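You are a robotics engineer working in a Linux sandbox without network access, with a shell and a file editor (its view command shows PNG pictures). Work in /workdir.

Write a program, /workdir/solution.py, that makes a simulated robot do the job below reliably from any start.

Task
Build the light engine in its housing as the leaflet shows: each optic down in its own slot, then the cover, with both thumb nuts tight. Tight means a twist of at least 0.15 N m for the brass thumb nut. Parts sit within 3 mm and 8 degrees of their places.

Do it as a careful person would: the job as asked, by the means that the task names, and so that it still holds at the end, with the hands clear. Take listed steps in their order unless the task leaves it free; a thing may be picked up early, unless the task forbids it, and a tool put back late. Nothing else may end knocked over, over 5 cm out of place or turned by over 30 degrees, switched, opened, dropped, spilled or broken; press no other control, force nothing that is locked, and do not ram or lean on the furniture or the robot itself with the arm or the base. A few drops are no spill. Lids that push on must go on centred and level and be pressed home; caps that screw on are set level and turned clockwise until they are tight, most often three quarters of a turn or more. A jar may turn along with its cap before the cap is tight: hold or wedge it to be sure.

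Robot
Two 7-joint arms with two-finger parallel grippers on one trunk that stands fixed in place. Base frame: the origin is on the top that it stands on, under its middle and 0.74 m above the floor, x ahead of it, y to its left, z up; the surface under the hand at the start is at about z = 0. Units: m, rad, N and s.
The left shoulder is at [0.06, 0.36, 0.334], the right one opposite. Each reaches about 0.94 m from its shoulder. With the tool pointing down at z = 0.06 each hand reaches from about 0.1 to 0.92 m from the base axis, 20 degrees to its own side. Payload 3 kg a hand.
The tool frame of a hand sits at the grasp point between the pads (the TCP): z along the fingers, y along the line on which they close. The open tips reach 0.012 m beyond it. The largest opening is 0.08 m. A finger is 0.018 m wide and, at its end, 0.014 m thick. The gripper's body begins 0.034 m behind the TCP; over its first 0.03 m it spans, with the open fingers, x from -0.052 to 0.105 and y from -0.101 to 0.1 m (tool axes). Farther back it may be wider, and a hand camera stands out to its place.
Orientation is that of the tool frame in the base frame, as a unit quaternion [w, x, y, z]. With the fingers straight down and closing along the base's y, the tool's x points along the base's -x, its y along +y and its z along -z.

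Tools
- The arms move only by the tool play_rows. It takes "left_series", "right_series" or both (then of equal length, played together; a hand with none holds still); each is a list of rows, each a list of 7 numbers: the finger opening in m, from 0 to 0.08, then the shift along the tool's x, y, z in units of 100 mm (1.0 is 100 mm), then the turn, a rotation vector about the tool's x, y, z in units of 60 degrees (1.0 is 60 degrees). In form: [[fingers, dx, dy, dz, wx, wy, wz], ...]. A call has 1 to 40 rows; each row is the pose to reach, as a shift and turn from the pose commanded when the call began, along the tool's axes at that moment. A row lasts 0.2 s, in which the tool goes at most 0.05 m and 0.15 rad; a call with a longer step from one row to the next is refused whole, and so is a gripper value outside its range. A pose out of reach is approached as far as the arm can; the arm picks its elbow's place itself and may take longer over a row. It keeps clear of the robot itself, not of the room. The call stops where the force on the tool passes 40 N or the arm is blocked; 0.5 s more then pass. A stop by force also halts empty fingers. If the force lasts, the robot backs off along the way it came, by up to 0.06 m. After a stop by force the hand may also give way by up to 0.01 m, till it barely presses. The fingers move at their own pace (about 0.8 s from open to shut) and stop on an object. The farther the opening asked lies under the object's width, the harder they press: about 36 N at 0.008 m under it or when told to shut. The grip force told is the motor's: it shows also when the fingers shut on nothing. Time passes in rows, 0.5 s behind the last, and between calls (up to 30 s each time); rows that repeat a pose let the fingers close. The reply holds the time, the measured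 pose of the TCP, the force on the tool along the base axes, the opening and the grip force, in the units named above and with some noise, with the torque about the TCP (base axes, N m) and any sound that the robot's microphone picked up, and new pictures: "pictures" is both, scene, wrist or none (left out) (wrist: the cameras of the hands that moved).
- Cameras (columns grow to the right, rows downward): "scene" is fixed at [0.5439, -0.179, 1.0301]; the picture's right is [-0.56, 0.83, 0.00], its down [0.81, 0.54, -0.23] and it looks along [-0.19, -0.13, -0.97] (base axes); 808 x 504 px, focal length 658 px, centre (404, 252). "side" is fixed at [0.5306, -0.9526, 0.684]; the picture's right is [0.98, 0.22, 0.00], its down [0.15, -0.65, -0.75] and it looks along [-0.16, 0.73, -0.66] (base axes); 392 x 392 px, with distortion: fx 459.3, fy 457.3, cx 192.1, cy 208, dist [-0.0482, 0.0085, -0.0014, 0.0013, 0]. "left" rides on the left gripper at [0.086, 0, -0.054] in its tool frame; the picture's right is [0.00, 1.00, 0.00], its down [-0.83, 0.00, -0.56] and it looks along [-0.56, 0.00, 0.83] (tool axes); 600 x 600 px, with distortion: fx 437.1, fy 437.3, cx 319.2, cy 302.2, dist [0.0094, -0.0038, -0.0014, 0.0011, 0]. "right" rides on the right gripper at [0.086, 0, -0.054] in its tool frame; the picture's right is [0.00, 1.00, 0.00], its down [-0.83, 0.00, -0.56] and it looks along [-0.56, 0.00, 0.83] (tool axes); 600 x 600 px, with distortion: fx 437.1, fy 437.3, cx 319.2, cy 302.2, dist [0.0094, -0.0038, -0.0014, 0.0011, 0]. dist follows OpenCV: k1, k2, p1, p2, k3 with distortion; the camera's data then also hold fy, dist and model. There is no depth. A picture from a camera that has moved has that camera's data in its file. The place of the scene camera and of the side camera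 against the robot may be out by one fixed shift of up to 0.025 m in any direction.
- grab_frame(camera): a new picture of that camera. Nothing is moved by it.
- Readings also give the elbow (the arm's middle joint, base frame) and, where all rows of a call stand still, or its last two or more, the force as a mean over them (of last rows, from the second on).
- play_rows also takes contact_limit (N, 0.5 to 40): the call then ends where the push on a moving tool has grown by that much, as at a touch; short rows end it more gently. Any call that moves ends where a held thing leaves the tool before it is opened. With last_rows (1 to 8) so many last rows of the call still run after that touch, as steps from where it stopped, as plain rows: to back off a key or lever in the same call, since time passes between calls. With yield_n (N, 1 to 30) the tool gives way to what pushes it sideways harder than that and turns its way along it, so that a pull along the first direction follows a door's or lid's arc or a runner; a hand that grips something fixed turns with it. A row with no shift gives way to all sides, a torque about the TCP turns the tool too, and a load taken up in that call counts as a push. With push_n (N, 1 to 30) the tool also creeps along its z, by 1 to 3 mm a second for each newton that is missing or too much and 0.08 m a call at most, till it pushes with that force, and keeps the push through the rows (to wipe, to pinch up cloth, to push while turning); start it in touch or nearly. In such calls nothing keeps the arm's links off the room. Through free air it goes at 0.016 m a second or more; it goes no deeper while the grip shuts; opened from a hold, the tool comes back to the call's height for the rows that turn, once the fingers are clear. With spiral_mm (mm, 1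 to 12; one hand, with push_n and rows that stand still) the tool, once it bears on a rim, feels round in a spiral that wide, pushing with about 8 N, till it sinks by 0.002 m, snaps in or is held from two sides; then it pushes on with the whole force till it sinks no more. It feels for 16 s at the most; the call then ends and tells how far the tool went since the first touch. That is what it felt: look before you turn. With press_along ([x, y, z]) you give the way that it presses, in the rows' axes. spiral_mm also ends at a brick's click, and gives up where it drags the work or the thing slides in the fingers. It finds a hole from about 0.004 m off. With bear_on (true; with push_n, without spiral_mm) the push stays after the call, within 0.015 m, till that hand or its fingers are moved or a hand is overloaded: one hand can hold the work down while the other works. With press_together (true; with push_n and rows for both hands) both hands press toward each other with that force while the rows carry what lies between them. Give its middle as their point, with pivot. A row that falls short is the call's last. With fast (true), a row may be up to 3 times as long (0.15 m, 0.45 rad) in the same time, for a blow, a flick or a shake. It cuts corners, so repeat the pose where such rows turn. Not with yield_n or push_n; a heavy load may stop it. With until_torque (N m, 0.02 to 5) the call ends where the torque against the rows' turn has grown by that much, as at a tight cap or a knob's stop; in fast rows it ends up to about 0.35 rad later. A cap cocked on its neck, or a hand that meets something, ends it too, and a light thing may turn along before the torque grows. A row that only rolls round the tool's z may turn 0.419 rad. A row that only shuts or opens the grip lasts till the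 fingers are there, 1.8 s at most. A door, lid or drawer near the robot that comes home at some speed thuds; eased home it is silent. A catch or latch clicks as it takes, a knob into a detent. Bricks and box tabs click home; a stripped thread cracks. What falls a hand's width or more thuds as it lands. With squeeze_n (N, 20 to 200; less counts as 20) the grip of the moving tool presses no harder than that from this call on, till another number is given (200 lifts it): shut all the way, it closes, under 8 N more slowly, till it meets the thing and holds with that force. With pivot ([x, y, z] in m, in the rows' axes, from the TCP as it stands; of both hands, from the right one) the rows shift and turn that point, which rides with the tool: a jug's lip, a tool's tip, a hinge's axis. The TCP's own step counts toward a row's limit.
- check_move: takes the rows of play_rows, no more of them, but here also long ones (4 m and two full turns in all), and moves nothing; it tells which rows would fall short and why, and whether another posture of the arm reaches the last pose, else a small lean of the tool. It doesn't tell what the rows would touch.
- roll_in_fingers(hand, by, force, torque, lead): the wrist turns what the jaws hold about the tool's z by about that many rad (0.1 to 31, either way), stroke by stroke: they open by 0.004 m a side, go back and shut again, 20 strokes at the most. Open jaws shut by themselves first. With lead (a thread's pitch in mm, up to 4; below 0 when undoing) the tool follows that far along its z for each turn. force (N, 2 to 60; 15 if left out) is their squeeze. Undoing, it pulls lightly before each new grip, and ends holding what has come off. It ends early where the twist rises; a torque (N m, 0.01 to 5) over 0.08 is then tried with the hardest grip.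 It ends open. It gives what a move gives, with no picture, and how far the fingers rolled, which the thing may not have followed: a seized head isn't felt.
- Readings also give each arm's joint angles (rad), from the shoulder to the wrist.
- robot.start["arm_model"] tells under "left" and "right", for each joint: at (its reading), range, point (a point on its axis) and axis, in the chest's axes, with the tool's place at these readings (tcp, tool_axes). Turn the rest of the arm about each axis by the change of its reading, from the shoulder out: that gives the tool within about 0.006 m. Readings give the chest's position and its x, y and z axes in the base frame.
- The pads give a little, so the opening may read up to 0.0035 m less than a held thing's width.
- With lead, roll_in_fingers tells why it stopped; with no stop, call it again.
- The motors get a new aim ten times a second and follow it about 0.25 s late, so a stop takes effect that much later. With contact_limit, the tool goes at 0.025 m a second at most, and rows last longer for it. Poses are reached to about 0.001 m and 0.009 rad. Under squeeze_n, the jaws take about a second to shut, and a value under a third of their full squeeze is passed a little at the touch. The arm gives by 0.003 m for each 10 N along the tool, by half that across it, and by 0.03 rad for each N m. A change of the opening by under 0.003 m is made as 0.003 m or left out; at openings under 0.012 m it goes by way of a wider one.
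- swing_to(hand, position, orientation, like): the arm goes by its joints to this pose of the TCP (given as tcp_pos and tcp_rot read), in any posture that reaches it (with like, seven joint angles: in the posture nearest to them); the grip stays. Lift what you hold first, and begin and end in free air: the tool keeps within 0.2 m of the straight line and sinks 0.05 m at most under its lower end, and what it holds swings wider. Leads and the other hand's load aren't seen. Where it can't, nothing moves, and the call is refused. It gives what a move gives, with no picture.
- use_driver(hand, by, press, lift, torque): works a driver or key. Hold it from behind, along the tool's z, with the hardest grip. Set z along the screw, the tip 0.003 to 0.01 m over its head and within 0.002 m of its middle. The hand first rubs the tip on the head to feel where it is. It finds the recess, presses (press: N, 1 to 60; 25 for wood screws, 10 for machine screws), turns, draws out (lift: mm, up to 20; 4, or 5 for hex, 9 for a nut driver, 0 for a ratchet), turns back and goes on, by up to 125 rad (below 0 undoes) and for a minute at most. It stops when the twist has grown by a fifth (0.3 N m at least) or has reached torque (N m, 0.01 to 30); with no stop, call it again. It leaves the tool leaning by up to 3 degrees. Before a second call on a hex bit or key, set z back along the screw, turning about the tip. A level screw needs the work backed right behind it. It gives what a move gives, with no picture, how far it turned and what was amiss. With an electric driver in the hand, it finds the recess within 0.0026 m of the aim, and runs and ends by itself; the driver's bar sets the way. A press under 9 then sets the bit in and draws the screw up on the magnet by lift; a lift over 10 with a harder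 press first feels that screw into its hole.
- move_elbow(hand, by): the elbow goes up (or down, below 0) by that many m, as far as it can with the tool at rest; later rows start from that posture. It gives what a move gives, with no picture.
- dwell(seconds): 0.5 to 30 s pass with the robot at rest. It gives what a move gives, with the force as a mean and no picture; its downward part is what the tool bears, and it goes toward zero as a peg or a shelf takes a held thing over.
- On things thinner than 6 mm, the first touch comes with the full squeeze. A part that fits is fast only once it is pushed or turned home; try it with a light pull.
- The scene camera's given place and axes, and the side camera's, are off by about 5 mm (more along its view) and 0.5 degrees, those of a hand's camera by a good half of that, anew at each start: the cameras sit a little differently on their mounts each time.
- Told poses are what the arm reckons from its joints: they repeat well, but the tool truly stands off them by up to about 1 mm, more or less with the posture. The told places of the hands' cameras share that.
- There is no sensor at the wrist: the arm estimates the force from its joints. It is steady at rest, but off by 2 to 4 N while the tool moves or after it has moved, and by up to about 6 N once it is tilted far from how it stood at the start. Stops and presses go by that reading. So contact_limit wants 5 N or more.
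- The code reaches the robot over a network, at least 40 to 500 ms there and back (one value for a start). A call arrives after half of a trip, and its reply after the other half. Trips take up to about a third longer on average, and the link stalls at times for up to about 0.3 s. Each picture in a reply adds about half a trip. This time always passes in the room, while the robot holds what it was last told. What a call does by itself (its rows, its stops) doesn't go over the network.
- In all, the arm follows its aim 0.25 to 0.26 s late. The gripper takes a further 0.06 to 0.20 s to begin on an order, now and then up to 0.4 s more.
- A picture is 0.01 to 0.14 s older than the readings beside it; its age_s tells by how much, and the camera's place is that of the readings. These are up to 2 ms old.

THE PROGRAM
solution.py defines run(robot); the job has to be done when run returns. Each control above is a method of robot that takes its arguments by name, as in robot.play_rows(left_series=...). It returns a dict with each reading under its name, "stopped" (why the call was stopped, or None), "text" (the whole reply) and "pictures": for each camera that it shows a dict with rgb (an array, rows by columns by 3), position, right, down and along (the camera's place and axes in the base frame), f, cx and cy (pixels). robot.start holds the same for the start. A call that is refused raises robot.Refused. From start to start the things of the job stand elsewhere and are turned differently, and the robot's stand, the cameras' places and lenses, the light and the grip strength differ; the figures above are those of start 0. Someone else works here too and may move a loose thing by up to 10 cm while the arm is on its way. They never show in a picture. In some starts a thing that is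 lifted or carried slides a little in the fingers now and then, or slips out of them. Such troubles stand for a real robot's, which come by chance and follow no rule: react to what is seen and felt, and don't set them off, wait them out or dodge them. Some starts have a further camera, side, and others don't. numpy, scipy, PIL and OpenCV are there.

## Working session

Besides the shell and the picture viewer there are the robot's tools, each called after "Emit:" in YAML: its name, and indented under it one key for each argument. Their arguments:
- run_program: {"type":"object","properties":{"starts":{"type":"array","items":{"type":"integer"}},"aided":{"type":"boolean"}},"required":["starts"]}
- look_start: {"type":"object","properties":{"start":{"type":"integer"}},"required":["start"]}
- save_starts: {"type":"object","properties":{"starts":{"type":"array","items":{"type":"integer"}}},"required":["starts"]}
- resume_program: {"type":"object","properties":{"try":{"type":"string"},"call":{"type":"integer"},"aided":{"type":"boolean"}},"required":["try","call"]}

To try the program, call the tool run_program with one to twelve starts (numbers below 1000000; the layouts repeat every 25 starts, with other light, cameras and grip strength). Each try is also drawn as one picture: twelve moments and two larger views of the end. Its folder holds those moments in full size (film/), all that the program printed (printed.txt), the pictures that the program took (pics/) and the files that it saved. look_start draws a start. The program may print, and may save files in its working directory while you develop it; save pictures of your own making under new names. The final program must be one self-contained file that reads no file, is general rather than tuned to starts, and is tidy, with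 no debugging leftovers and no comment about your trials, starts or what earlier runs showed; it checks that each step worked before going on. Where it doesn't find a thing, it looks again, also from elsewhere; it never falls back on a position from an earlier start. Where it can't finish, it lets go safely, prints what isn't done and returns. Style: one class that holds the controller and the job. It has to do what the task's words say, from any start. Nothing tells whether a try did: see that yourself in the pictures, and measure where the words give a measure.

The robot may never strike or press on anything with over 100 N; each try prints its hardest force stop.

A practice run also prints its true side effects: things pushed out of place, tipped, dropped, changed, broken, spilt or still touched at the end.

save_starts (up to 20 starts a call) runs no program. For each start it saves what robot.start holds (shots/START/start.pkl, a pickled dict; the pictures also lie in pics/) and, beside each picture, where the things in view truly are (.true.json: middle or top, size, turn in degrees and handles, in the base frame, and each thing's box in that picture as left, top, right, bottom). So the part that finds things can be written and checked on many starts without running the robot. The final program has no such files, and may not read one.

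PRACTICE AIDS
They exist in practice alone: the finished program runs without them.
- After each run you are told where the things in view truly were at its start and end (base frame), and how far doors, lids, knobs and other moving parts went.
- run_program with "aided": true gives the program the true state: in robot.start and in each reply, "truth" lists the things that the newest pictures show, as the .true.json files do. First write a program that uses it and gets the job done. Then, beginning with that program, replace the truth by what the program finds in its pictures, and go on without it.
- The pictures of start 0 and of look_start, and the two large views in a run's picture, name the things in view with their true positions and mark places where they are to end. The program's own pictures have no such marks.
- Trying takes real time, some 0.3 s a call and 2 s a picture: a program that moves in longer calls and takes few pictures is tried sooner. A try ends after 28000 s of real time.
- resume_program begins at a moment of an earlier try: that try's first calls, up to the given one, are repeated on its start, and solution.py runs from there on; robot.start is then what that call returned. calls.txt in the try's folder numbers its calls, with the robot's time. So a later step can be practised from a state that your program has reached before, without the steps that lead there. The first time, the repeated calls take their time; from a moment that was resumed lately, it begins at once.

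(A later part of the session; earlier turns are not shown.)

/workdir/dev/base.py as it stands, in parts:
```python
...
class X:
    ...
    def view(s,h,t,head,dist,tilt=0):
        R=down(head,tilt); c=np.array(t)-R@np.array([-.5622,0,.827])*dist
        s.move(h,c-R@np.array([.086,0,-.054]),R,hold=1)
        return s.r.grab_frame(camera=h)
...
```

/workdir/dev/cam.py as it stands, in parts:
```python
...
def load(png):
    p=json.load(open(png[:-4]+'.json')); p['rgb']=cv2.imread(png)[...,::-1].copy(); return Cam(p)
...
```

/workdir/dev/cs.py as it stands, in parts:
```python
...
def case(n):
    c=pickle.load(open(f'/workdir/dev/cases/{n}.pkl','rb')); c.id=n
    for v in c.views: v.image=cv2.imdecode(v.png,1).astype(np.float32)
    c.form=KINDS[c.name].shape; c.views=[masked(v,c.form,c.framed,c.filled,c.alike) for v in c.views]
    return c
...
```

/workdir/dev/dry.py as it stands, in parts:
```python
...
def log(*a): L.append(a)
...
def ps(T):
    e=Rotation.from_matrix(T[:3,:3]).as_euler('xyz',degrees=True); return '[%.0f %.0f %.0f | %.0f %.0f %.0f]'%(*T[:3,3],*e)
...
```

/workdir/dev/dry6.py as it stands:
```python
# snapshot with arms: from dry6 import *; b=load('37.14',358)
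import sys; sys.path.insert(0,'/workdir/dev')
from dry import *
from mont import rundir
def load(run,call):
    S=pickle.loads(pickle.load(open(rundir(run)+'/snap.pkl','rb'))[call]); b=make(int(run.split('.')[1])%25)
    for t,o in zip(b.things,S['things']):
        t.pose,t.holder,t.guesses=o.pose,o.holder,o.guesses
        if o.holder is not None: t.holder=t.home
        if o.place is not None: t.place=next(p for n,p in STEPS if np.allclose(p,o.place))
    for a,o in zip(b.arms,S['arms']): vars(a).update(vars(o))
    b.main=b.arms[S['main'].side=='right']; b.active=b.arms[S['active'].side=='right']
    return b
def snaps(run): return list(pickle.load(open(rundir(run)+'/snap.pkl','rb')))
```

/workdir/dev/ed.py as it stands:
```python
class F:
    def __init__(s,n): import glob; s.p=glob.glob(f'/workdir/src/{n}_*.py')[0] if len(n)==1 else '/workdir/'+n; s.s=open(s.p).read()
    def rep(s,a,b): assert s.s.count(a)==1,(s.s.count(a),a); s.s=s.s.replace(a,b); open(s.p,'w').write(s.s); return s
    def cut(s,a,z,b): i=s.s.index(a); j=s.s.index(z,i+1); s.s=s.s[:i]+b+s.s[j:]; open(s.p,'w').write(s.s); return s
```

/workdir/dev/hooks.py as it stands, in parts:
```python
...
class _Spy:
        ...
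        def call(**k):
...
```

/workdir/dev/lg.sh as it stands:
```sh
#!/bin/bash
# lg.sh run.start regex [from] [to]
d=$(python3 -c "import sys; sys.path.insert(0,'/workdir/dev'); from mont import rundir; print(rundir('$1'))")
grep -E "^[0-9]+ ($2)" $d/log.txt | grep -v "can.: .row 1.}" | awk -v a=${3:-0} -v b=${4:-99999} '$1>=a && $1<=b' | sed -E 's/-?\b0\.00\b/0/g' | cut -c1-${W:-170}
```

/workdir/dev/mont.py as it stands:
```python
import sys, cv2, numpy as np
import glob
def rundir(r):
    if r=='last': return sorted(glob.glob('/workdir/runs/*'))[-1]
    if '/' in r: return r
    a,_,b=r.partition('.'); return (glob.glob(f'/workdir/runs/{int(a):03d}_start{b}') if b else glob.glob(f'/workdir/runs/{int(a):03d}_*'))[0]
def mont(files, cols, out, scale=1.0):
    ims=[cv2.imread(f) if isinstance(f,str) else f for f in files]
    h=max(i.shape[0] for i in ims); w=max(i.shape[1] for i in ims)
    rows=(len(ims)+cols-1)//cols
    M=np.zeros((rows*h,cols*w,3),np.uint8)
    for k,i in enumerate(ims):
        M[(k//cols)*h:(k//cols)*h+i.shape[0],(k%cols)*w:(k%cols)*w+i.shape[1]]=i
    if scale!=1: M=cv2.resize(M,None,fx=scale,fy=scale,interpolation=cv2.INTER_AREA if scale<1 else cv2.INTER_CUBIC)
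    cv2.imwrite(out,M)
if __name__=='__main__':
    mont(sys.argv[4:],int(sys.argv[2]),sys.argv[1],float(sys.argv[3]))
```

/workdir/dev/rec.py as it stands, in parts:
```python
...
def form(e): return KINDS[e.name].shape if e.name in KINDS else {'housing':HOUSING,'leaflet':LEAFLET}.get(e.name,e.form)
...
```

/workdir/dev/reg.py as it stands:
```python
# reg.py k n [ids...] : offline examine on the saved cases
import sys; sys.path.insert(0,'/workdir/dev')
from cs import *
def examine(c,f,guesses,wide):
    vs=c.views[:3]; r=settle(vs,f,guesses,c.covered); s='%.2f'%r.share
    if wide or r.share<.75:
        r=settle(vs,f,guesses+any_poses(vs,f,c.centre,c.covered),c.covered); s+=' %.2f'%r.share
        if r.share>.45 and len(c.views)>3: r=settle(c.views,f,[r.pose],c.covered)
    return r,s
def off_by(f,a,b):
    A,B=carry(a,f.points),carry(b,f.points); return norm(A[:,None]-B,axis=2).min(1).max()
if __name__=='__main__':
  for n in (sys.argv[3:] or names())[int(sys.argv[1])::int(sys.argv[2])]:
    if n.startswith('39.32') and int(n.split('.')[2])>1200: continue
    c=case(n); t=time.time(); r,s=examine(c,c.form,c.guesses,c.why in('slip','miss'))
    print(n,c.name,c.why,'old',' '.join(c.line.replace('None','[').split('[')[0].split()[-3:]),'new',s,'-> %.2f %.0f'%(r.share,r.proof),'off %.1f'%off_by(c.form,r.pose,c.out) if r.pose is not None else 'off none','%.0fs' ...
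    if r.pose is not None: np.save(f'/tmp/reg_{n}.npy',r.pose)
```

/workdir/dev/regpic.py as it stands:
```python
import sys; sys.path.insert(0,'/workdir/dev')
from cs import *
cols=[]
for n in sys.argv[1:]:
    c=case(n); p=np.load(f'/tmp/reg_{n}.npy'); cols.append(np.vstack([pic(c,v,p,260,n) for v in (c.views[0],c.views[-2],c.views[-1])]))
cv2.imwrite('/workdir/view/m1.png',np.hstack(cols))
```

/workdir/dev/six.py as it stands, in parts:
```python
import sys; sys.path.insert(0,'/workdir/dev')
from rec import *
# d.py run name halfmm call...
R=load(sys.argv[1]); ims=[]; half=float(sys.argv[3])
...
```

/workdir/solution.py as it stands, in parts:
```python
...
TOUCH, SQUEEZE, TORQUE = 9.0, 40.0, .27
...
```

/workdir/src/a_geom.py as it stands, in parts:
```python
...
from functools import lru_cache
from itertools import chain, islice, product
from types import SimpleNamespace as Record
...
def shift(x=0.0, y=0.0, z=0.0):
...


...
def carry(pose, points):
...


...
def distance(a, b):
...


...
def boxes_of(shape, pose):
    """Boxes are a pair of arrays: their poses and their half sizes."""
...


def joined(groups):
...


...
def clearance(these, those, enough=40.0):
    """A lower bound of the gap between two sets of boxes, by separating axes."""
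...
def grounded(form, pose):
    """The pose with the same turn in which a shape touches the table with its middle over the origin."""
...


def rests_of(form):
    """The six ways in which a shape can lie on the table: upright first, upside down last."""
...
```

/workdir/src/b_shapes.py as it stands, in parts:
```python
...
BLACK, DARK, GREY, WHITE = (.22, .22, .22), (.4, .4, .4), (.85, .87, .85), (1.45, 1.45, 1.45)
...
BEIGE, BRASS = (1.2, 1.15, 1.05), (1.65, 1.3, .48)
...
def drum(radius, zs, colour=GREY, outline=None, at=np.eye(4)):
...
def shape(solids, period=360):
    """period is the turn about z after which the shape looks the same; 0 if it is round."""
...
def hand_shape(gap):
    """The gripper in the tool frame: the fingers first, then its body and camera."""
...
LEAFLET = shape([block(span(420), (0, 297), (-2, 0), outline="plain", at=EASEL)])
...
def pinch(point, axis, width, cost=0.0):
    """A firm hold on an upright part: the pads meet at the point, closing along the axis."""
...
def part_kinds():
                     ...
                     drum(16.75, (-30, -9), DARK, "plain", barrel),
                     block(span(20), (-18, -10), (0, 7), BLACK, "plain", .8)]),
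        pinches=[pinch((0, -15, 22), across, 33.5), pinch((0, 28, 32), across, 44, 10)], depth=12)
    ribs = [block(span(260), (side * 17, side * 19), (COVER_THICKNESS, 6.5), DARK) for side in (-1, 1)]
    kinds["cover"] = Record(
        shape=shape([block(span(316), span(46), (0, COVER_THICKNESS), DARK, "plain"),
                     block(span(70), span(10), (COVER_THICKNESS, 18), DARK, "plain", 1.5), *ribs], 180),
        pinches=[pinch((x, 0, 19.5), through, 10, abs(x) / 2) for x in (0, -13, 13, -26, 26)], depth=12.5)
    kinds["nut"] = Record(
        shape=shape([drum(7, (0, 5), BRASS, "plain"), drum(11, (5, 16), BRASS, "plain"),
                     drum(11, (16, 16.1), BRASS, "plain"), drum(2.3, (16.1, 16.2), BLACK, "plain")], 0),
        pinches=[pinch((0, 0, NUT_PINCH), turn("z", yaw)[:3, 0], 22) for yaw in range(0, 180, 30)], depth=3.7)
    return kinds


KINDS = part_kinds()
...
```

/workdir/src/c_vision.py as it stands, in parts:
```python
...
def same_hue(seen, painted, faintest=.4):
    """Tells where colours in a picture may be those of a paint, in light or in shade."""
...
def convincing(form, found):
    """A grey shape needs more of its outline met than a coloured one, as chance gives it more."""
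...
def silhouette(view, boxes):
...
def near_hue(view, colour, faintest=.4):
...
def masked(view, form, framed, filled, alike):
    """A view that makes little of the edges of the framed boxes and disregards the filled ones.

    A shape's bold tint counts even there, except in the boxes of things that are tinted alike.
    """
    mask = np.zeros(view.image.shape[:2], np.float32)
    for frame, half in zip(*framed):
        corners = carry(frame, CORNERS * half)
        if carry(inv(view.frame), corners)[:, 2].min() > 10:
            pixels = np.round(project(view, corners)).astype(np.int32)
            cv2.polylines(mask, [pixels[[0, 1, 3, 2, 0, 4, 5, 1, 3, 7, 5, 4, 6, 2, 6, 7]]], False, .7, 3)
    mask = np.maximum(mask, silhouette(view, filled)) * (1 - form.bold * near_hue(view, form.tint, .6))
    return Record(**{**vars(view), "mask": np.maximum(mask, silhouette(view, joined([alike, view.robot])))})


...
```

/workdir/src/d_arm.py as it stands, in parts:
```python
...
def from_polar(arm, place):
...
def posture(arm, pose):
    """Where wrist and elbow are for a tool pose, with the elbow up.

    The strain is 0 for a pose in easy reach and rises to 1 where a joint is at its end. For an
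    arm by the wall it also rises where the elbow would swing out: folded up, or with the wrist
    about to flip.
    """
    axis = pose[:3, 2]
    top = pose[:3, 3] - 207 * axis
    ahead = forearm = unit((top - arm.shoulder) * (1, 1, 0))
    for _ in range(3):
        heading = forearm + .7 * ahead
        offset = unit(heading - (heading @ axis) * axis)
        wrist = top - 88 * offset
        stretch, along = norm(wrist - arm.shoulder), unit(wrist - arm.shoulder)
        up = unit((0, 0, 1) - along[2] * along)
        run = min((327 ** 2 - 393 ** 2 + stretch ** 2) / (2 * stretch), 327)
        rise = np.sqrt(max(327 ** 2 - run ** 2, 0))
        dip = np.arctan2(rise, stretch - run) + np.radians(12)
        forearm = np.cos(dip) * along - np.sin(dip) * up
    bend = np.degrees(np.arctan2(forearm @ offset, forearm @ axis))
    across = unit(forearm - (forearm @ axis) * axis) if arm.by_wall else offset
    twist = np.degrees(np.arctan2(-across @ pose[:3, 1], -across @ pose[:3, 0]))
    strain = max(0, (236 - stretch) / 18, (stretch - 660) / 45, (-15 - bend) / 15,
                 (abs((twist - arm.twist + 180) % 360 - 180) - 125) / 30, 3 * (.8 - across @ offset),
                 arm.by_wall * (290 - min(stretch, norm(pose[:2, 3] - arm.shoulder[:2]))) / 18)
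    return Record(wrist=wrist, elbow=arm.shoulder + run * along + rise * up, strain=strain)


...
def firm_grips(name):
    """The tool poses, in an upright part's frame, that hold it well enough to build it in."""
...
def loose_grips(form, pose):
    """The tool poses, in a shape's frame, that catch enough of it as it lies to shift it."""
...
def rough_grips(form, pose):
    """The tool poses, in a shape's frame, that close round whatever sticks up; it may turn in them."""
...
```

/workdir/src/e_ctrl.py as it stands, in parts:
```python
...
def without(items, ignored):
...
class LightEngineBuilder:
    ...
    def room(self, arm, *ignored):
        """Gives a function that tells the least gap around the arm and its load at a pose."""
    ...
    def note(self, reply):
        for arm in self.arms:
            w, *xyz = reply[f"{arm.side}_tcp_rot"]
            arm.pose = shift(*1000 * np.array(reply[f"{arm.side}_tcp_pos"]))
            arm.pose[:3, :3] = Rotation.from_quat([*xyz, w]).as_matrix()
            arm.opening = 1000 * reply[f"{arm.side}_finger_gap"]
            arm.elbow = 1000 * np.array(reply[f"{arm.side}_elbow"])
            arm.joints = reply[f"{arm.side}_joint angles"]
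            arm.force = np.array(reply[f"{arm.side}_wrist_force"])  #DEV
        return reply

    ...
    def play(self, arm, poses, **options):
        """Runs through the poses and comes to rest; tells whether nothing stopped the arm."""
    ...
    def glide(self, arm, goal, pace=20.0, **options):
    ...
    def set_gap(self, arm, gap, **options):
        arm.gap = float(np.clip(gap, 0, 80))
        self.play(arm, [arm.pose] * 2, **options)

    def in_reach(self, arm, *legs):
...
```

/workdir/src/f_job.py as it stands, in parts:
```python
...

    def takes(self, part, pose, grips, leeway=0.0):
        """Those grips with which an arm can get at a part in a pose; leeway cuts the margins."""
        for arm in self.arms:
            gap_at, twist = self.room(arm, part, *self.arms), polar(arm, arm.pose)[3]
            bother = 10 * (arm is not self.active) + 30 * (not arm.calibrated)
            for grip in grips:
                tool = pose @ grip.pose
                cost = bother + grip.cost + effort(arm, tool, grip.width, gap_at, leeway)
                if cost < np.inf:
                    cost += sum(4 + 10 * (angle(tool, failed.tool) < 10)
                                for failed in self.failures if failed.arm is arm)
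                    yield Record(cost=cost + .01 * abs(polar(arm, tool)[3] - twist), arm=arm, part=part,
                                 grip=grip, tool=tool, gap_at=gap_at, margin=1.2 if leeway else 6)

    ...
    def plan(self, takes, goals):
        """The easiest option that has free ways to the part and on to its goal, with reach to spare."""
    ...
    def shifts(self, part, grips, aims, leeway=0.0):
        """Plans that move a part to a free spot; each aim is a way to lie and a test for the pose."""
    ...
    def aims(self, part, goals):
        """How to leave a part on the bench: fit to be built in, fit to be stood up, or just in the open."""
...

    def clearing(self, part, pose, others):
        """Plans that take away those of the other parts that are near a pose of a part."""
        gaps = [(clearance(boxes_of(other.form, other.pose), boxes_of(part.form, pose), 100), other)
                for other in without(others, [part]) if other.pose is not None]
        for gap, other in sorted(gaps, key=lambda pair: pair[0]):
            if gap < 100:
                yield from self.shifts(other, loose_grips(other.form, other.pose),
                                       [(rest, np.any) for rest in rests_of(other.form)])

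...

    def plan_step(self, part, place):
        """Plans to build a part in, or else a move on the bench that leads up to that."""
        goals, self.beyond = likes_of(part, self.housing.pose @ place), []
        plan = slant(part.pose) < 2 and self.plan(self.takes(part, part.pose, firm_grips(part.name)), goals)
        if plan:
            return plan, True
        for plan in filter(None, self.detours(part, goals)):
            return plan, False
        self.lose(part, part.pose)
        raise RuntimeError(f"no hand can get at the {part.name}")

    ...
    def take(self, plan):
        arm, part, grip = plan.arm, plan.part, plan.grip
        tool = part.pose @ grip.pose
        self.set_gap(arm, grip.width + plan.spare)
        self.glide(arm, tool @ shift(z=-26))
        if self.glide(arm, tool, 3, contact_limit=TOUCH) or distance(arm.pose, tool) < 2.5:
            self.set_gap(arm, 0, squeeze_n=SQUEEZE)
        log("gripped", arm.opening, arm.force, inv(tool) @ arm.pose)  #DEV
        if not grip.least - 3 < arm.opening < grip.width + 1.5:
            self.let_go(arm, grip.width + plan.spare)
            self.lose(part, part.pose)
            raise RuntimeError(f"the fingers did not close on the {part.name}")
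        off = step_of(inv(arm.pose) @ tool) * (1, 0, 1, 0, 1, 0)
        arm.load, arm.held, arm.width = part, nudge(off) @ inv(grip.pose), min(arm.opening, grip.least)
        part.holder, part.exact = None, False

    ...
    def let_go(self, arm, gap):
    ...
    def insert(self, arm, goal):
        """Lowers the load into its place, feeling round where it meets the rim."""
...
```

```bash
cd /workdir; python3 - <<'E'
import sys; sys.path.insert(0,'dev')
from ed import *
F('c').rep('''    mask = np.maximum(mask, silhouette(view, filled)) * (1 - form.bold * near_hue(view, form.tint, .6))
    return Record(**{**vars(view), "mask": np.maximum(mask, silhouette(view, joined([alike, view.robot])))})
''','''    mask = np.maximum(mask, silhouette(view, joined([filled, view.robot])))
    mask *= 1 - form.bold * near_hue(view, form.tint, .6)
    return Record(**{**vars(view), "mask": np.maximum(mask, silhouette(view, alike))})
''')
F('b').cut('        shape=shape([drum(7, (0, 5)','        pinches=[pinch((0, 0, NUT','''        shape=shape([*turned, *(drum(2.3, zs, BLACK, "plain") for zs in ((16.1, 16.2), (-.1, 0)))], 0),
''').rep('''    kinds["nut"] = Record(''','''    turned = [drum(radius, zs, BRASS, "plain")
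              for radius, *zs in ((7.2, 0, 2.2), (5.4, 2.2, 6), (11.1, 6, 16), (11.1, 16, 16.1))]
    kinds["nut"] = Record(''')
E
C=$(grep -h " nut " /tmp/r0 /tmp/r1 | awk '{print $1}' | sort | awk 'NR%2==0 || /1265|55.820/'); (timeout 570 python3 dev/reg.py 0 2 $C > /tmp/o1 2>&1 & timeout 570 python3 dev/reg.py 1 2 $C > /tmp/o2 2>&1; wait); cat /tmp/o1 /tmp/o2
```

```text
39.28.585 nut  old 3 0.81 96.41 new 0.90 -> 0.90 120 off 1.0 24s
39.33.670 nut  old 3 0.84 100.55 new 0.89 -> 0.89 113 off 1.4 22s
39.39.1161 nut miss old 6 0.71 70.56 new 0.94 0.94 -> 0.96 339 off 0.3 99s
39.39.802 nut other old 3 0.76 49.59 new 0.95 -> 0.95 146 off 0.3 23s
39.39.953 nut other old 3 0.77 55.91 new 0.90 -> 0.90 119 off 0.8 22s
39.41.688 nut  old 3 0.93 130.56 new 0.94 -> 0.94 132 off 0.5 22s
43.50.673 nut  old 3 0.85 109.29 new 0.88 -> 0.88 116 off 0.8 22s
43.55.909 nut  old 3 0.77 77.97 new 0.93 -> 0.93 131 off 0.2 22s
43.68.553 nut other old 3 0.90 102.22 new 0.92 -> 0.92 112 off 0.5 24s
39.29.742 nut  old 3 0.78 85.87 new 0.84 -> 0.84 101 off 1.0 24s
39.39.1041 nut other old 3 0.79 59.31 new 0.89 -> 0.89 117 off 1.0 23s
39.39.1265 nut miss old 6 0.81 61.93 new 0.95 0.95 -> 0.95 332 off 7.2 151s
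39.39.876 nut miss old 3 0.77 46.00 new 0.94 0.94 -> 0.94 144 off 0.2 63s
39.41.580 nut  old 3 0.91 125.23 new 0.92 -> 0.92 128 off 0.6 22s
39.45.572 nut  old 3 0.89 114.63 new 0.93 -> 0.93 124 off 0.5 22s
43.55.820 nut slip old 6 0.55 50.91 new 0.00 0.75 -> 0.69 143 off 0.6 87s
43.61.683 nut  old 3 0.90 118.50 new 0.90 -> 0.90 120 off 1.0 23s
43.72.567 nut  old 3 0.86 107.59 new 0.90 -> 0.90 118 off 1.0 22s
```

```bash
cd /workdir; cat > dev/neg.py <<'E'
import sys; sys.path.insert(0,'/workdir/dev')
from reg import *
jobs=[(n,p) for n,ps_ in (('43.71.422',('red panel','pink splitter','mirror','lens array')),('43.55.91',('green panel','blue panel','yellow splitter','relay lens','ultraviolet filter','converter','nut','condenser')),('39.32.249',('red panel','yellow splitter','nut','objective')),('39.37.427',('blue panel','converter','prism','relay lens'))) for p in ps_]
for n,p in jobs[int(sys.argv[1])::2]:
    c=case(n); f=KINDS[p].shape
    H=np.concatenate([k.shape.halves for k in KINDS.values() if same_hue(k.shape.tint,f.tint)]+[LEAFLET.halves,[(11,11,5.5)]])
    sel=(norm(c.filled[1][:,None]-H,axis=2)<.01).any(1); own=boxes_of(c.form,np.load(f'/tmp/reg_{n}.npy'))
    c.views=[masked(v,f,joined([c.framed,own]),joined([c.filled,own]),(c.filled[0][sel],c.filled[1][sel])) for v in c.views]; c.covered=joined([c.covered,own])
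    r,s=examine(c,f,[],True); print(n,p,s,'%.2f %.0f'%(r.share,r.proof),'FALSE'*bool(convincing(f,r) and r.proof>15),carry(inv(c.housing)@r.pose,f.middle) if r.pose is not None else'',flush=True)
E
(timeout 575 python3 dev/neg.py 0 > /tmp/o1 2>&1 & timeout 575 python3 dev/neg.py 1 > /tmp/o2 2>&1; wait); cat /tmp/o1 /tmp/o2
```

```text
43.71.422 red panel 0.00 0.44 0.44 -2  [-82.02 -17.26  22.55]
43.71.422 mirror 0.00 0.70 0.53 45  [-80.56  -9.26  30.5 ]
43.55.91 green panel 0.00 0.35 0.35 -19  [200.9   22.92  22.72]
43.55.91 yellow splitter 0.00 0.41 0.41 -3  [-53.09  67.56  30.24]
43.55.91 ultraviolet filter 0.00 0.05 0.05 -25  [-37.72 -24.46  30.23]
43.55.91 nut 0.00 0.24 0.24 -24  [-44.01  64.32  19.26]
39.32.249 red panel 0.00 0.46 0.41 -14  [116.42  63.62  20.06]
39.32.249 nut 0.00 0.02 0.02 -31  [282.18 -53.79  16.02]
39.37.427 blue panel 0.00 0.35 0.35 -23  [203.89  47.76  15.18]
39.37.427 prism 0.00 0.47 0.47 3  [ 70.83 -51.1   18.5 ]
43.71.422 pink splitter 0.00 0.24 0.24 -14  [25.79 68.5  35.08]
43.71.422 lens array 0.00 0.61 0.55 24  [-61.94 -42.78  28.46]
43.55.91 blue panel 0.00 0.45 0.45 -1  [-52.58  28.46  25.63]
43.55.91 relay lens 0.00 0.25 0.25 -29  [55.36 35.85 28.69]
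43.55.91 converter 0.00 0.37 0.37 -9  [-54.72  72.01  32.47]
43.55.91 condenser 0.00 0.56 0.57 15  [175.6    4.43  28.67]
39.32.249 yellow splitter 0.00 0.03 0.03 -26  [239.19 -80.89  28.81]
39.32.249 objective 0.00 0.30 0.30 -34  [270.72 -20.73  25.42]
39.37.427 converter 0.00 0.21 0.21 -6  [33.98 -4.7  76.33]
39.37.427 relay lens 0.00 0.05 0.05 -9  [36.94 -6.04 31.1 ]
```

```bash
cd /workdir
cat dev/x11.py; python3 dev/blob.py 43.71 432 && python3 build.py dev dev/_blob.py dev/x11.py; grep -n "^ *43[0-3]\b" runs/043_start71/calls.txt | cut -c1-120
```

```text
# go on with the job from a snapshot
def DEV_MAIN(b):
    fresh = [dict(vars(a)) for a in b.arms]
    restore(b, BLOB)
    for a, f in zip(b.arms, fresh):
        for k in ("wrist_middle", "wrist_sense"): setattr(a, k, f[k])
        a.by_wall = a is not b.main
        if not hasattr(a, "housing"): a.housing = b.housing.pose
    for t in b.parts:
        if t.place is not None: t.place = next(p for n, p in STEPS if np.allclose(p, t.place))
        if t.holder is not None: t.holder = t.home
    b.survey = b.inspect = lambda: None
    b.build()
2038 lines
430:430 919.2 s play_rows
431:431 921.1 s play_rows
432:432 922.9 s play_rows
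433:433 923.4 s check_move
```

Emit:
resume_program:
  try: "043_start71"
  call: 432

```text
start 71: the program ran to its end; ended at 2924 s after 576 calls; force stops 3, the hardest at 188 N; side effects: none; picture: runs/044_start71/film.png
truly, at the start (base frame, m): ultraviolet filter middle [0.596, -0.426, 0.027], turned -69.0 degrees; lens array middle [0.507, -0.461, 0.027], turned -69.0 degrees; lens array middle [0.561, -0.511, 0.027], turned -69.0 degrees; polarising converter middle [0.65, -0.475, 0.027], turned -69.0 degrees; condenser middle [0.472, -0.546, 0.027], turned -69.0 degrees; yellow colour splitter middle [0.531, -0.522, 0.027], turned -69.0 degrees; pink colour splitter middle [0.537, -0.449, 0.027], turned -69.0 degrees; fold mirror middle [0.448, -0.484, 0.027], turned -69.0 degrees; fold mirror middle [0.621, -0.487, 0.027], turned -69.0 degrees; fold mirror middle [0.626, -0.414, 0.027], turned -69.0 degrees; relay lens middle [0.567, -0.437, 0.027], turned -69.0 degrees; blue picture panel middle [0.591, -0.499, 0.034], turned -69.0 degrees; green picture panel middle [0.477, -0.473, 0.034], turned -69.0 degrees; red picture panel middle [0.501, -0.534, 0.034], turned -69.0 degrees; cross prism middle [0.535, -0.213, 0.017], turned -78.0 degrees; flanged objective middle [0.15, -0.257, 0.02], turned 70.0 degrees
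truly, at the end (base frame, m): 
All optics sit in their slots, the cover is on and both thumb nuts are tight.
```

```bash
cd /workdir; W=160 dev/lg.sh 44.71 "SETBACK|found|STOP s|extra|END|REFUSED|CRASH|option|gripped|STEP|takes" 0 420 | grep -v "twist rose" | head -90
```

```text
1 STEP prism
19 found converter slant 90 [-121.88 64.77 24.37]   
19 STEP red panel
19 STEP green panel
19 STEP blue panel
19 STEP mirror
19 STEP mirror
19 STEP mirror
19 STEP relay lens
19 STEP pink splitter
19 STEP yellow splitter
19 STEP lens array
19 STEP lens array
19 STEP ultraviolet filter
19 STEP condenser
19 STEP converter
19 takes converter 0 0
19 takes nut 0 534
21 option right nut 36.57 [0 0 22.25 | -180.00 -28.00 -135.00] 23.00 [33, 225, 22, -45, 0, 28] [28, 471, 22, -28, -8, 27]
27 gripped 21.10 [0.70 -2.40 -0.20] [0.20 0.23 0.39 | -0.10 -0.21 0.07]
42 found nut slant 0 [-30.44 179.74 8.23]   
46 takes converter 0 0
46 takes converter 0.50 0
46 takes converter 0 41
48 option right converter 70.38 [-18.41 10.76 19.59 | 88.82 -86.58 32.12] 18.00 [38, 328, 43, 52, 0, 0] [43, 441, 31, 47, 0, 0]
54 STOP stopped in row 2 (right hand): the force on the tool passed its limit at 70 N (the readings are from after the stop); the commanded pose is now the meas
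54 gripped 0 [-1.70 -0.90 0.70] [-0.34 -0.80 -6.70 | 0.41 0.08 -0.02]
56 SETBACK the fingers did not close on the converter
74 found converter slant 89 [-121.95 65.22 24.32]   
74 takes converter 0 0
74 takes converter 0.50 0
74 takes converter 0 38
76 option right converter 67.04 [-18.22 10.89 19.16 | 169.08 89.43 108.85] 17.00 [38, 328, 43, -128, 0, 0] [42, 442, 31, -102, 0, 0]
82 STOP stopped in row 1 (right hand): the force on the tool passed its limit at 188 N (the readings are from after the stop); the commanded pose is now the mea
82 gripped 12.60 [0.60 -0.40 4.30] [-0.38 1.76 -4.65 | 0 0 0.16]
85 SETBACK the converter slipped out of the fingers
103 found converter slant 90 [-121.64 65.02 24.30]   
103 takes converter 0 0
103 takes converter 0.50 0
103 takes converter 0 33
105 option right converter 78.16 [-18.25 10.83 19.19 | 113.35 -89.34 6.66] 17.00 [37, 328, 43, 53, 0, 0] [43, 440, 31, 47, 0, 0]
111 STOP stopped in row 1 (right hand): the force on the tool passed its limit at 81 N (the readings are from after the stop); the commanded pose is now the mea
111 gripped 12.60 [-3.00 -0.90 4.90] [0.51 -0.26 -4.15 | -0.19 -0.17 -0.16]
114 SETBACK the converter slipped out of the fingers
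132 found converter slant 89 [-122.07 65.25 24.05]   
132 takes converter 0 0
132 takes converter 0.50 0
132 takes converter 0 38
134 option right converter 85.13 [-18.19 10.95 19.24 | 168.71 89.16 108.32] 17.00 [38, 328, 42, -128, 0, 0] [42, 442, 31, -102, 0, 0]
140 gripped 12.90 [0.30 -2.00 8.30] [-0.38 0.83 -2.01 | -0.26 -0.02 0.09]
143 SETBACK the converter slipped out of the fingers
161 found converter slant 90 [-122.30 65.16 24.38]   
161 takes converter 0 0
161 takes converter 0.50 0
161 takes lens array 0 142
163 option right lens array 36.78 [0 0 39.75 | 180.00 -15.01 -90.00] 36.00 [42, 339, 52, 48, -15, -1] [43, 451, 40, 62, -14, -4]
169 gripped 35.20 [-2.40 -2.40 -0.60] [-0.09 -0.25 -0.55 | 0.04 0.26 -0.03]
193 found lens array slant 0 [-149.77 179.93 19.06]   
193 takes converter 0 0
193 takes lens array 0 569
195 option right lens array 25.61 [0 0 39.00 | 180.00 0 90.00] 36.00 [43, 451, 39, -118, 0, 0] [6, 544, 39, -111, 0, 0]
201 gripped 35.20 [-1.30 -1.40 -1.20] [-0.29 -0.23 0.10 | -0.14 -0.08 -0.05]
225 found lens array slant 0 [179.80 150.34 19.14]   
225 takes converter 0 0
225 takes converter 0.50 0
225 takes condenser 0 803
227 option right condenser 32.97 [0.02 0 39.00 | -180.00 -0.05 -180.00] 8.00 [34, 346, 51, -33, 0, 0] [43, 451, 39, -28, 0, 0]
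233 gripped 7.00 [0.30 -2.60 -1.00] [-0.79 0.22 -0.07 | 0.07 0.15 0.22]
257 found condenser slant 0 [-149.98 181.00 19.06]   
257 takes converter 0 96
259 option right converter 65.36 [-12.42 11.61 19.00 | 90.00 0 14.83] 38.00 [38, 334, 40, 142, -2, 15] [19, 492, 16, 116, -5, -14]
265 gripped 36.60 [-0.10 0.10 0.90] [-0.14 -0.33 -0.93 | -0.13 -0.02 0.31]
290 found converter slant 90 [59.96 180.21 4.09]   
290 takes converter 0 267
292 option right converter 77.78 [0 -15.00 29.00 | -180.00 -62.00 90.00] 36.00 [18, 501, 19, 28, 27, -8] [-28, 350, 29, 73, -55, -29]
298 gripped 34.80 [0.60 -2.00 -0.30] [0.39 0.27 -0.54 | -0.22 -0.15 0]
302 STOP stopped in row 13 (right hand): the arm was blocked (forearm on something outside); the commanded pose is now the measured one
302 extra {'the right forearm leant on something, up to 24 N': ''}
326 found converter slant 0 [179.96 -179.31 19.44]   
332 option right converter 32.05 [0 0 29.00 | 180.00 0 90.00] 36 [-30, 358, 29, 75, 0, 0] [38, 341, 41, 52, 0, 0]
338 gripped 35.90 [-0.40 -1.70 -0.50] [-0.19 -0.26 -0.20 | 0.32 0.16 -0.41]
349 STEP objective
349 takes objective 0 137
351 option right objective 56.58 [30.00 28.00 40.50 | 180.00 -43.00 180.00] 5.00 [62, 159, 40, -38, -5, 43] [21, 471, 40, 54, -43, -6]
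357 gripped 4.40 [-0.40 -2.50 1.20] [0.31 -0.12 -0.12 | -0.01 0.05 -0.07]
372 found objective slant 0 [60.09 179.94 20.09]   
377 option left objective 49.24 [0 -15.00 22.00 | 180.00 0 90.00] 33.50 [-48, 739, 22, 123, 0, 0] [-69, 740, 34, -20, 0, 0]
```

```bash
cd /workdir; W=220 dev/lg.sh 44.71 "." 298 310 | head -20; python3 - <<'E'
import sys; sys.path.insert(0,'/workdir/dev')
from dry6 import *
print([s for s in snaps('44.71') if 260<s<330]); b=load('44.71',[s for s in snaps('44.71') if s<=290][-1]); H=inv(b.housing.pose); a=b.arms[1]
print(ps(H@b.rack.pose),ps(H@b.leaflet.pose),carry(H,a.shoulder))
for pl in ([18,501,53,28,27,-8],[-28,350,63,73,-55,-29]):
    p=from_polar(a,pl); j=posture(a,p); print(carry(H,p[:3,3]),carry(H,j.wrist),carry(H,j.elbow),j.strain)
E
grep -h "leant" runs/04*/log.txt | cut -c1-100 | grep -v roll
```

```text
298 gripped 34.80 [0.60 -2.00 -0.30] [0.39 0.27 -0.54 | -0.22 -0.15 0]
302 STOP stopped in row 13 (right hand): the arm was blocked (forearm on something outside); the commanded pose is now the measured one
302 extra {'the right forearm leant on something, up to 24 N': ''}
302 elbow right [1.515, 1.351, -0.824, 2.765, 0.834, 0.223, -1.641] 426.68 [-333.71 9.54 348.28]
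303 raised [0.976, 0.698, -0.939, 2.698, -1.314, 0.539, -0.127] 179.80 34.80
303 lowered 10.80 [9.64 -0.98 -4.88 | 0.08 0.02 0.33] [-1.10 -3.80 1.00] [0.976, 0.698, -0.939, 2.698]
305 lowered 0.30 [0.24 -0.38 -0.19 | -0.03 -0.09 0.36] [-4.10 -4.90 1.50] [0.955, 0.738, -0.908, 2.681]
[271, 307]
[265 -11 1 | -0 -0 -24] [-11 248 -4 | -0 -0 -3] [-165.8 -270.3  334.4]
[ 63.1 175.1  53.1] [ 58.2  64.6 248.9] [-51.7 -99.4 588.7] 0
[ 169.3 -169.3   63.4] [  23.6 -100.5  220.4] [ -31.1 -149.1  606.5] 0
302 extra {'the right forearm leant on something, up to 24 N': ''}
```

```bash
cd /workdir; python3 - <<'E'
import sys; sys.path.insert(0,'dev')
from ed import *
e=F('e')
e.rep('''_wrist_force"])  #DEV''','''_wrist_force"])''')
e.rep('''        self.play(arm, [arm.pose] * 2, **options)
''','''        return self.play(arm, [arm.pose], **options)

    def close_gently(self, arm, width):
        """Narrows the fingers in small steps till they meet something; squeezes unless that jams the hand."""
        free = arm.force
        for gap in np.arange(width + 3, -3, -3.1):
            if not self.set_gap(arm, gap) or norm(arm.force - free) > 2 * TOUCH:
                log("jam", gap, arm.opening, arm.force - free)  #DEV
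                return False
            log("closing", gap, arm.opening, arm.force - free)  #DEV
            if arm.opening > arm.gap + 1:
                break
        return self.set_gap(arm, 0, squeeze_n=SQUEEZE)
''')
f=F('f')
f.cut('        if self.glide(arm, tool, 3, contact_limit=TOUCH) or','            self.let_go(arm, grip.width + plan.spare)','''        there = self.glide(arm, tool, 3, contact_limit=TOUCH) or distance(arm.pose, tool) < 2.5
        shut = there and self.close_gently(arm, grip.width)
        log("gripped", arm.opening, arm.force, inv(tool) @ arm.pose)  #DEV
        if not (shut and grip.least - 3 < arm.opening < grip.width + 1.5):
''')
f.rep('''    def takes(self, part, pose, grips, leeway=0.0):
''','''    def takes(self, part, pose, grips, leeway=0.0, ignored=()):
''').rep('self.room(arm, part, *self.arms), polar','self.room(arm, part, *self.arms, *ignored), polar')
f.cut('    def clearing(','    def plan_step','''    def clearing(self, part, pose, grips):
        """Plans that take away what keeps the hands from a part in a pose, the easiest remedy first."""
        fixed = [other for other in self.parts if other.place is not None and other.name in ("cover", "nut")]
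        others = [other for other in without(self.parts, [part, *fixed]) if other.pose is not None]
        boxes = [boxes_of(other.form, other.pose) for other in others]
        bother = np.array([30 if other.place is None else 60 for other in others])
        costs = np.full(len(others), np.inf)
        for take in filter(self.within, self.takes(part, pose, grips, ignored=others)):
            hands = (boxes_of(hand_shape(take.grip.width + wider), take.tool @ shift(z=-back))
                     for wider, back in ((0, 0), (6, 0), (6, 20)))
            swept = joined([*hands, boxes_of(part.form, shift(z=8) @ pose)])
            hinders = np.array([clearance(swept, box, 2) < 1 for box in boxes])
            costs[hinders] = np.minimum(costs[hinders], take.cost + bother @ hinders)
        for index in np.argsort(costs)[:np.sum(costs < np.inf)]:
            other = others[index]
            log("clearing", other.name, costs[index])  #DEV
            yield from self.shifts(other, loose_grips(other.form, other.pose),
                                   [(rest, np.any) for rest in rests_of(other.form)])

    def detours(self, part, goals):
        """Plans that bring a part nearer to being built in, the most direct and gentle ones first."""
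        if not any(self.takes(part, goals[0], firm_grips(part.name))):
            yield from self.clearing(part, goals[0], firm_grips(part.name))
        grips, as_it_lies = loose_grips(part.form, part.pose), [(grounded(part.form, part.pose), np.any)]
        yield from self.shifts(part, grips, self.aims(part, goals))
        yield from self.shifts(part, grips, as_it_lies, .5)
        yield from self.clearing(part, part.pose, grips)
        grips += rough_grips(part.form, part.pose) if part.form.period else []
        yield from self.shifts(part, grips, as_it_lies)
        yield from self.clearing(part, part.pose, grips)
        yield from self.shifts(part, grips, as_it_lies, 2.5)

''')
F('a').rep('from itertools import chain, islice','from itertools import islice')
F('d').rep('''    strain = max(0, (236 - stretch) / 18, (stretch - 660) / 45, (-15 - bend) / 15,
''','''    flipped = np.cross(axis, offset) @ np.cross((0, 0, 1), ahead)
    strain = max(0, (236 - stretch) / 18, (stretch - 660) / 45, (-15 - bend) / 15, 2 * flipped,
''')
E
grep -n "chain" src/*.py; cat dev/dry3.py | head -50; tail -3 runs/044_start71/calls.txt; head -2 runs/044_start71/calls.txt
```

```text
# planner on the recorded drop states
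import sys; sys.path.insert(0,'/workdir/dev')
from dry import *
D=[(r,e) for r in (2,3,4,5) for e in pickle.load(open(f'/workdir/runs/020_start{r}/drops.pkl','rb'))]
def state(i):
    r,e=D[i]; S=pickle.loads(pickle.load(open(f'/workdir/runs/020_start{r}/snap.pkl','rb'))[e.call]); b=make(r)
    for t,o in zip(b.things,S['things']):
        t.pose,t.holder=o.pose,o.holder
        if o.place is not None: t.place=next(p for n,p in STEPS if np.allclose(p,o.place))
    part=next(p for p in b.parts if p.name==e.name and p.place is None); T=pickle.load(open(f'/workdir/keep/h/good{i}.pkl','rb'))
    part.guesses=[e.last]; b.put_found(part,T); return b,part
if __name__=='__main__':
  for i in eval(sys.argv[1]):
    if not os.path.exists(f'/workdir/keep/h/good{i}.pkl'): continue
    b,part=state(i); t=time.time(); out=['%s s%.0f z%.0f:'%(part.name[:5],slant(part.pose),carry(part.pose,part.form.middle)[2])]
    try:
        for _ in range(9):
            if part.place is None: b.advance(part,next(p for n,p in b.undone() if n==part.name))
        if part.place is None: raise RuntimeError('loop')
    except RuntimeError as x: out.append('FAIL %s'%x)
    for nm,pl,lg in b.plans: out.append('%s%s%s:%.0f'%('' if pl.part is part else nm[:5],'in' if pl.final else '>%.0f(%.0f,%.0f,w%.0f)'%(slant(pl.goal),slant(pl.tool@DOWN),slant(pl.goal@pl.grip.pose@DOWN),pl.grip.width),'' if pl.arm is b.main else '*',lg[3]))
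    print(i,'%.0fs'%(time.time()-t),*out,flush=True)
1006 2918.1 s play_rows
1007 2918.6 s check_move
1008 2923.2 s play_rows
1 0.2 s check_move
2 2.6 s play_rows
```

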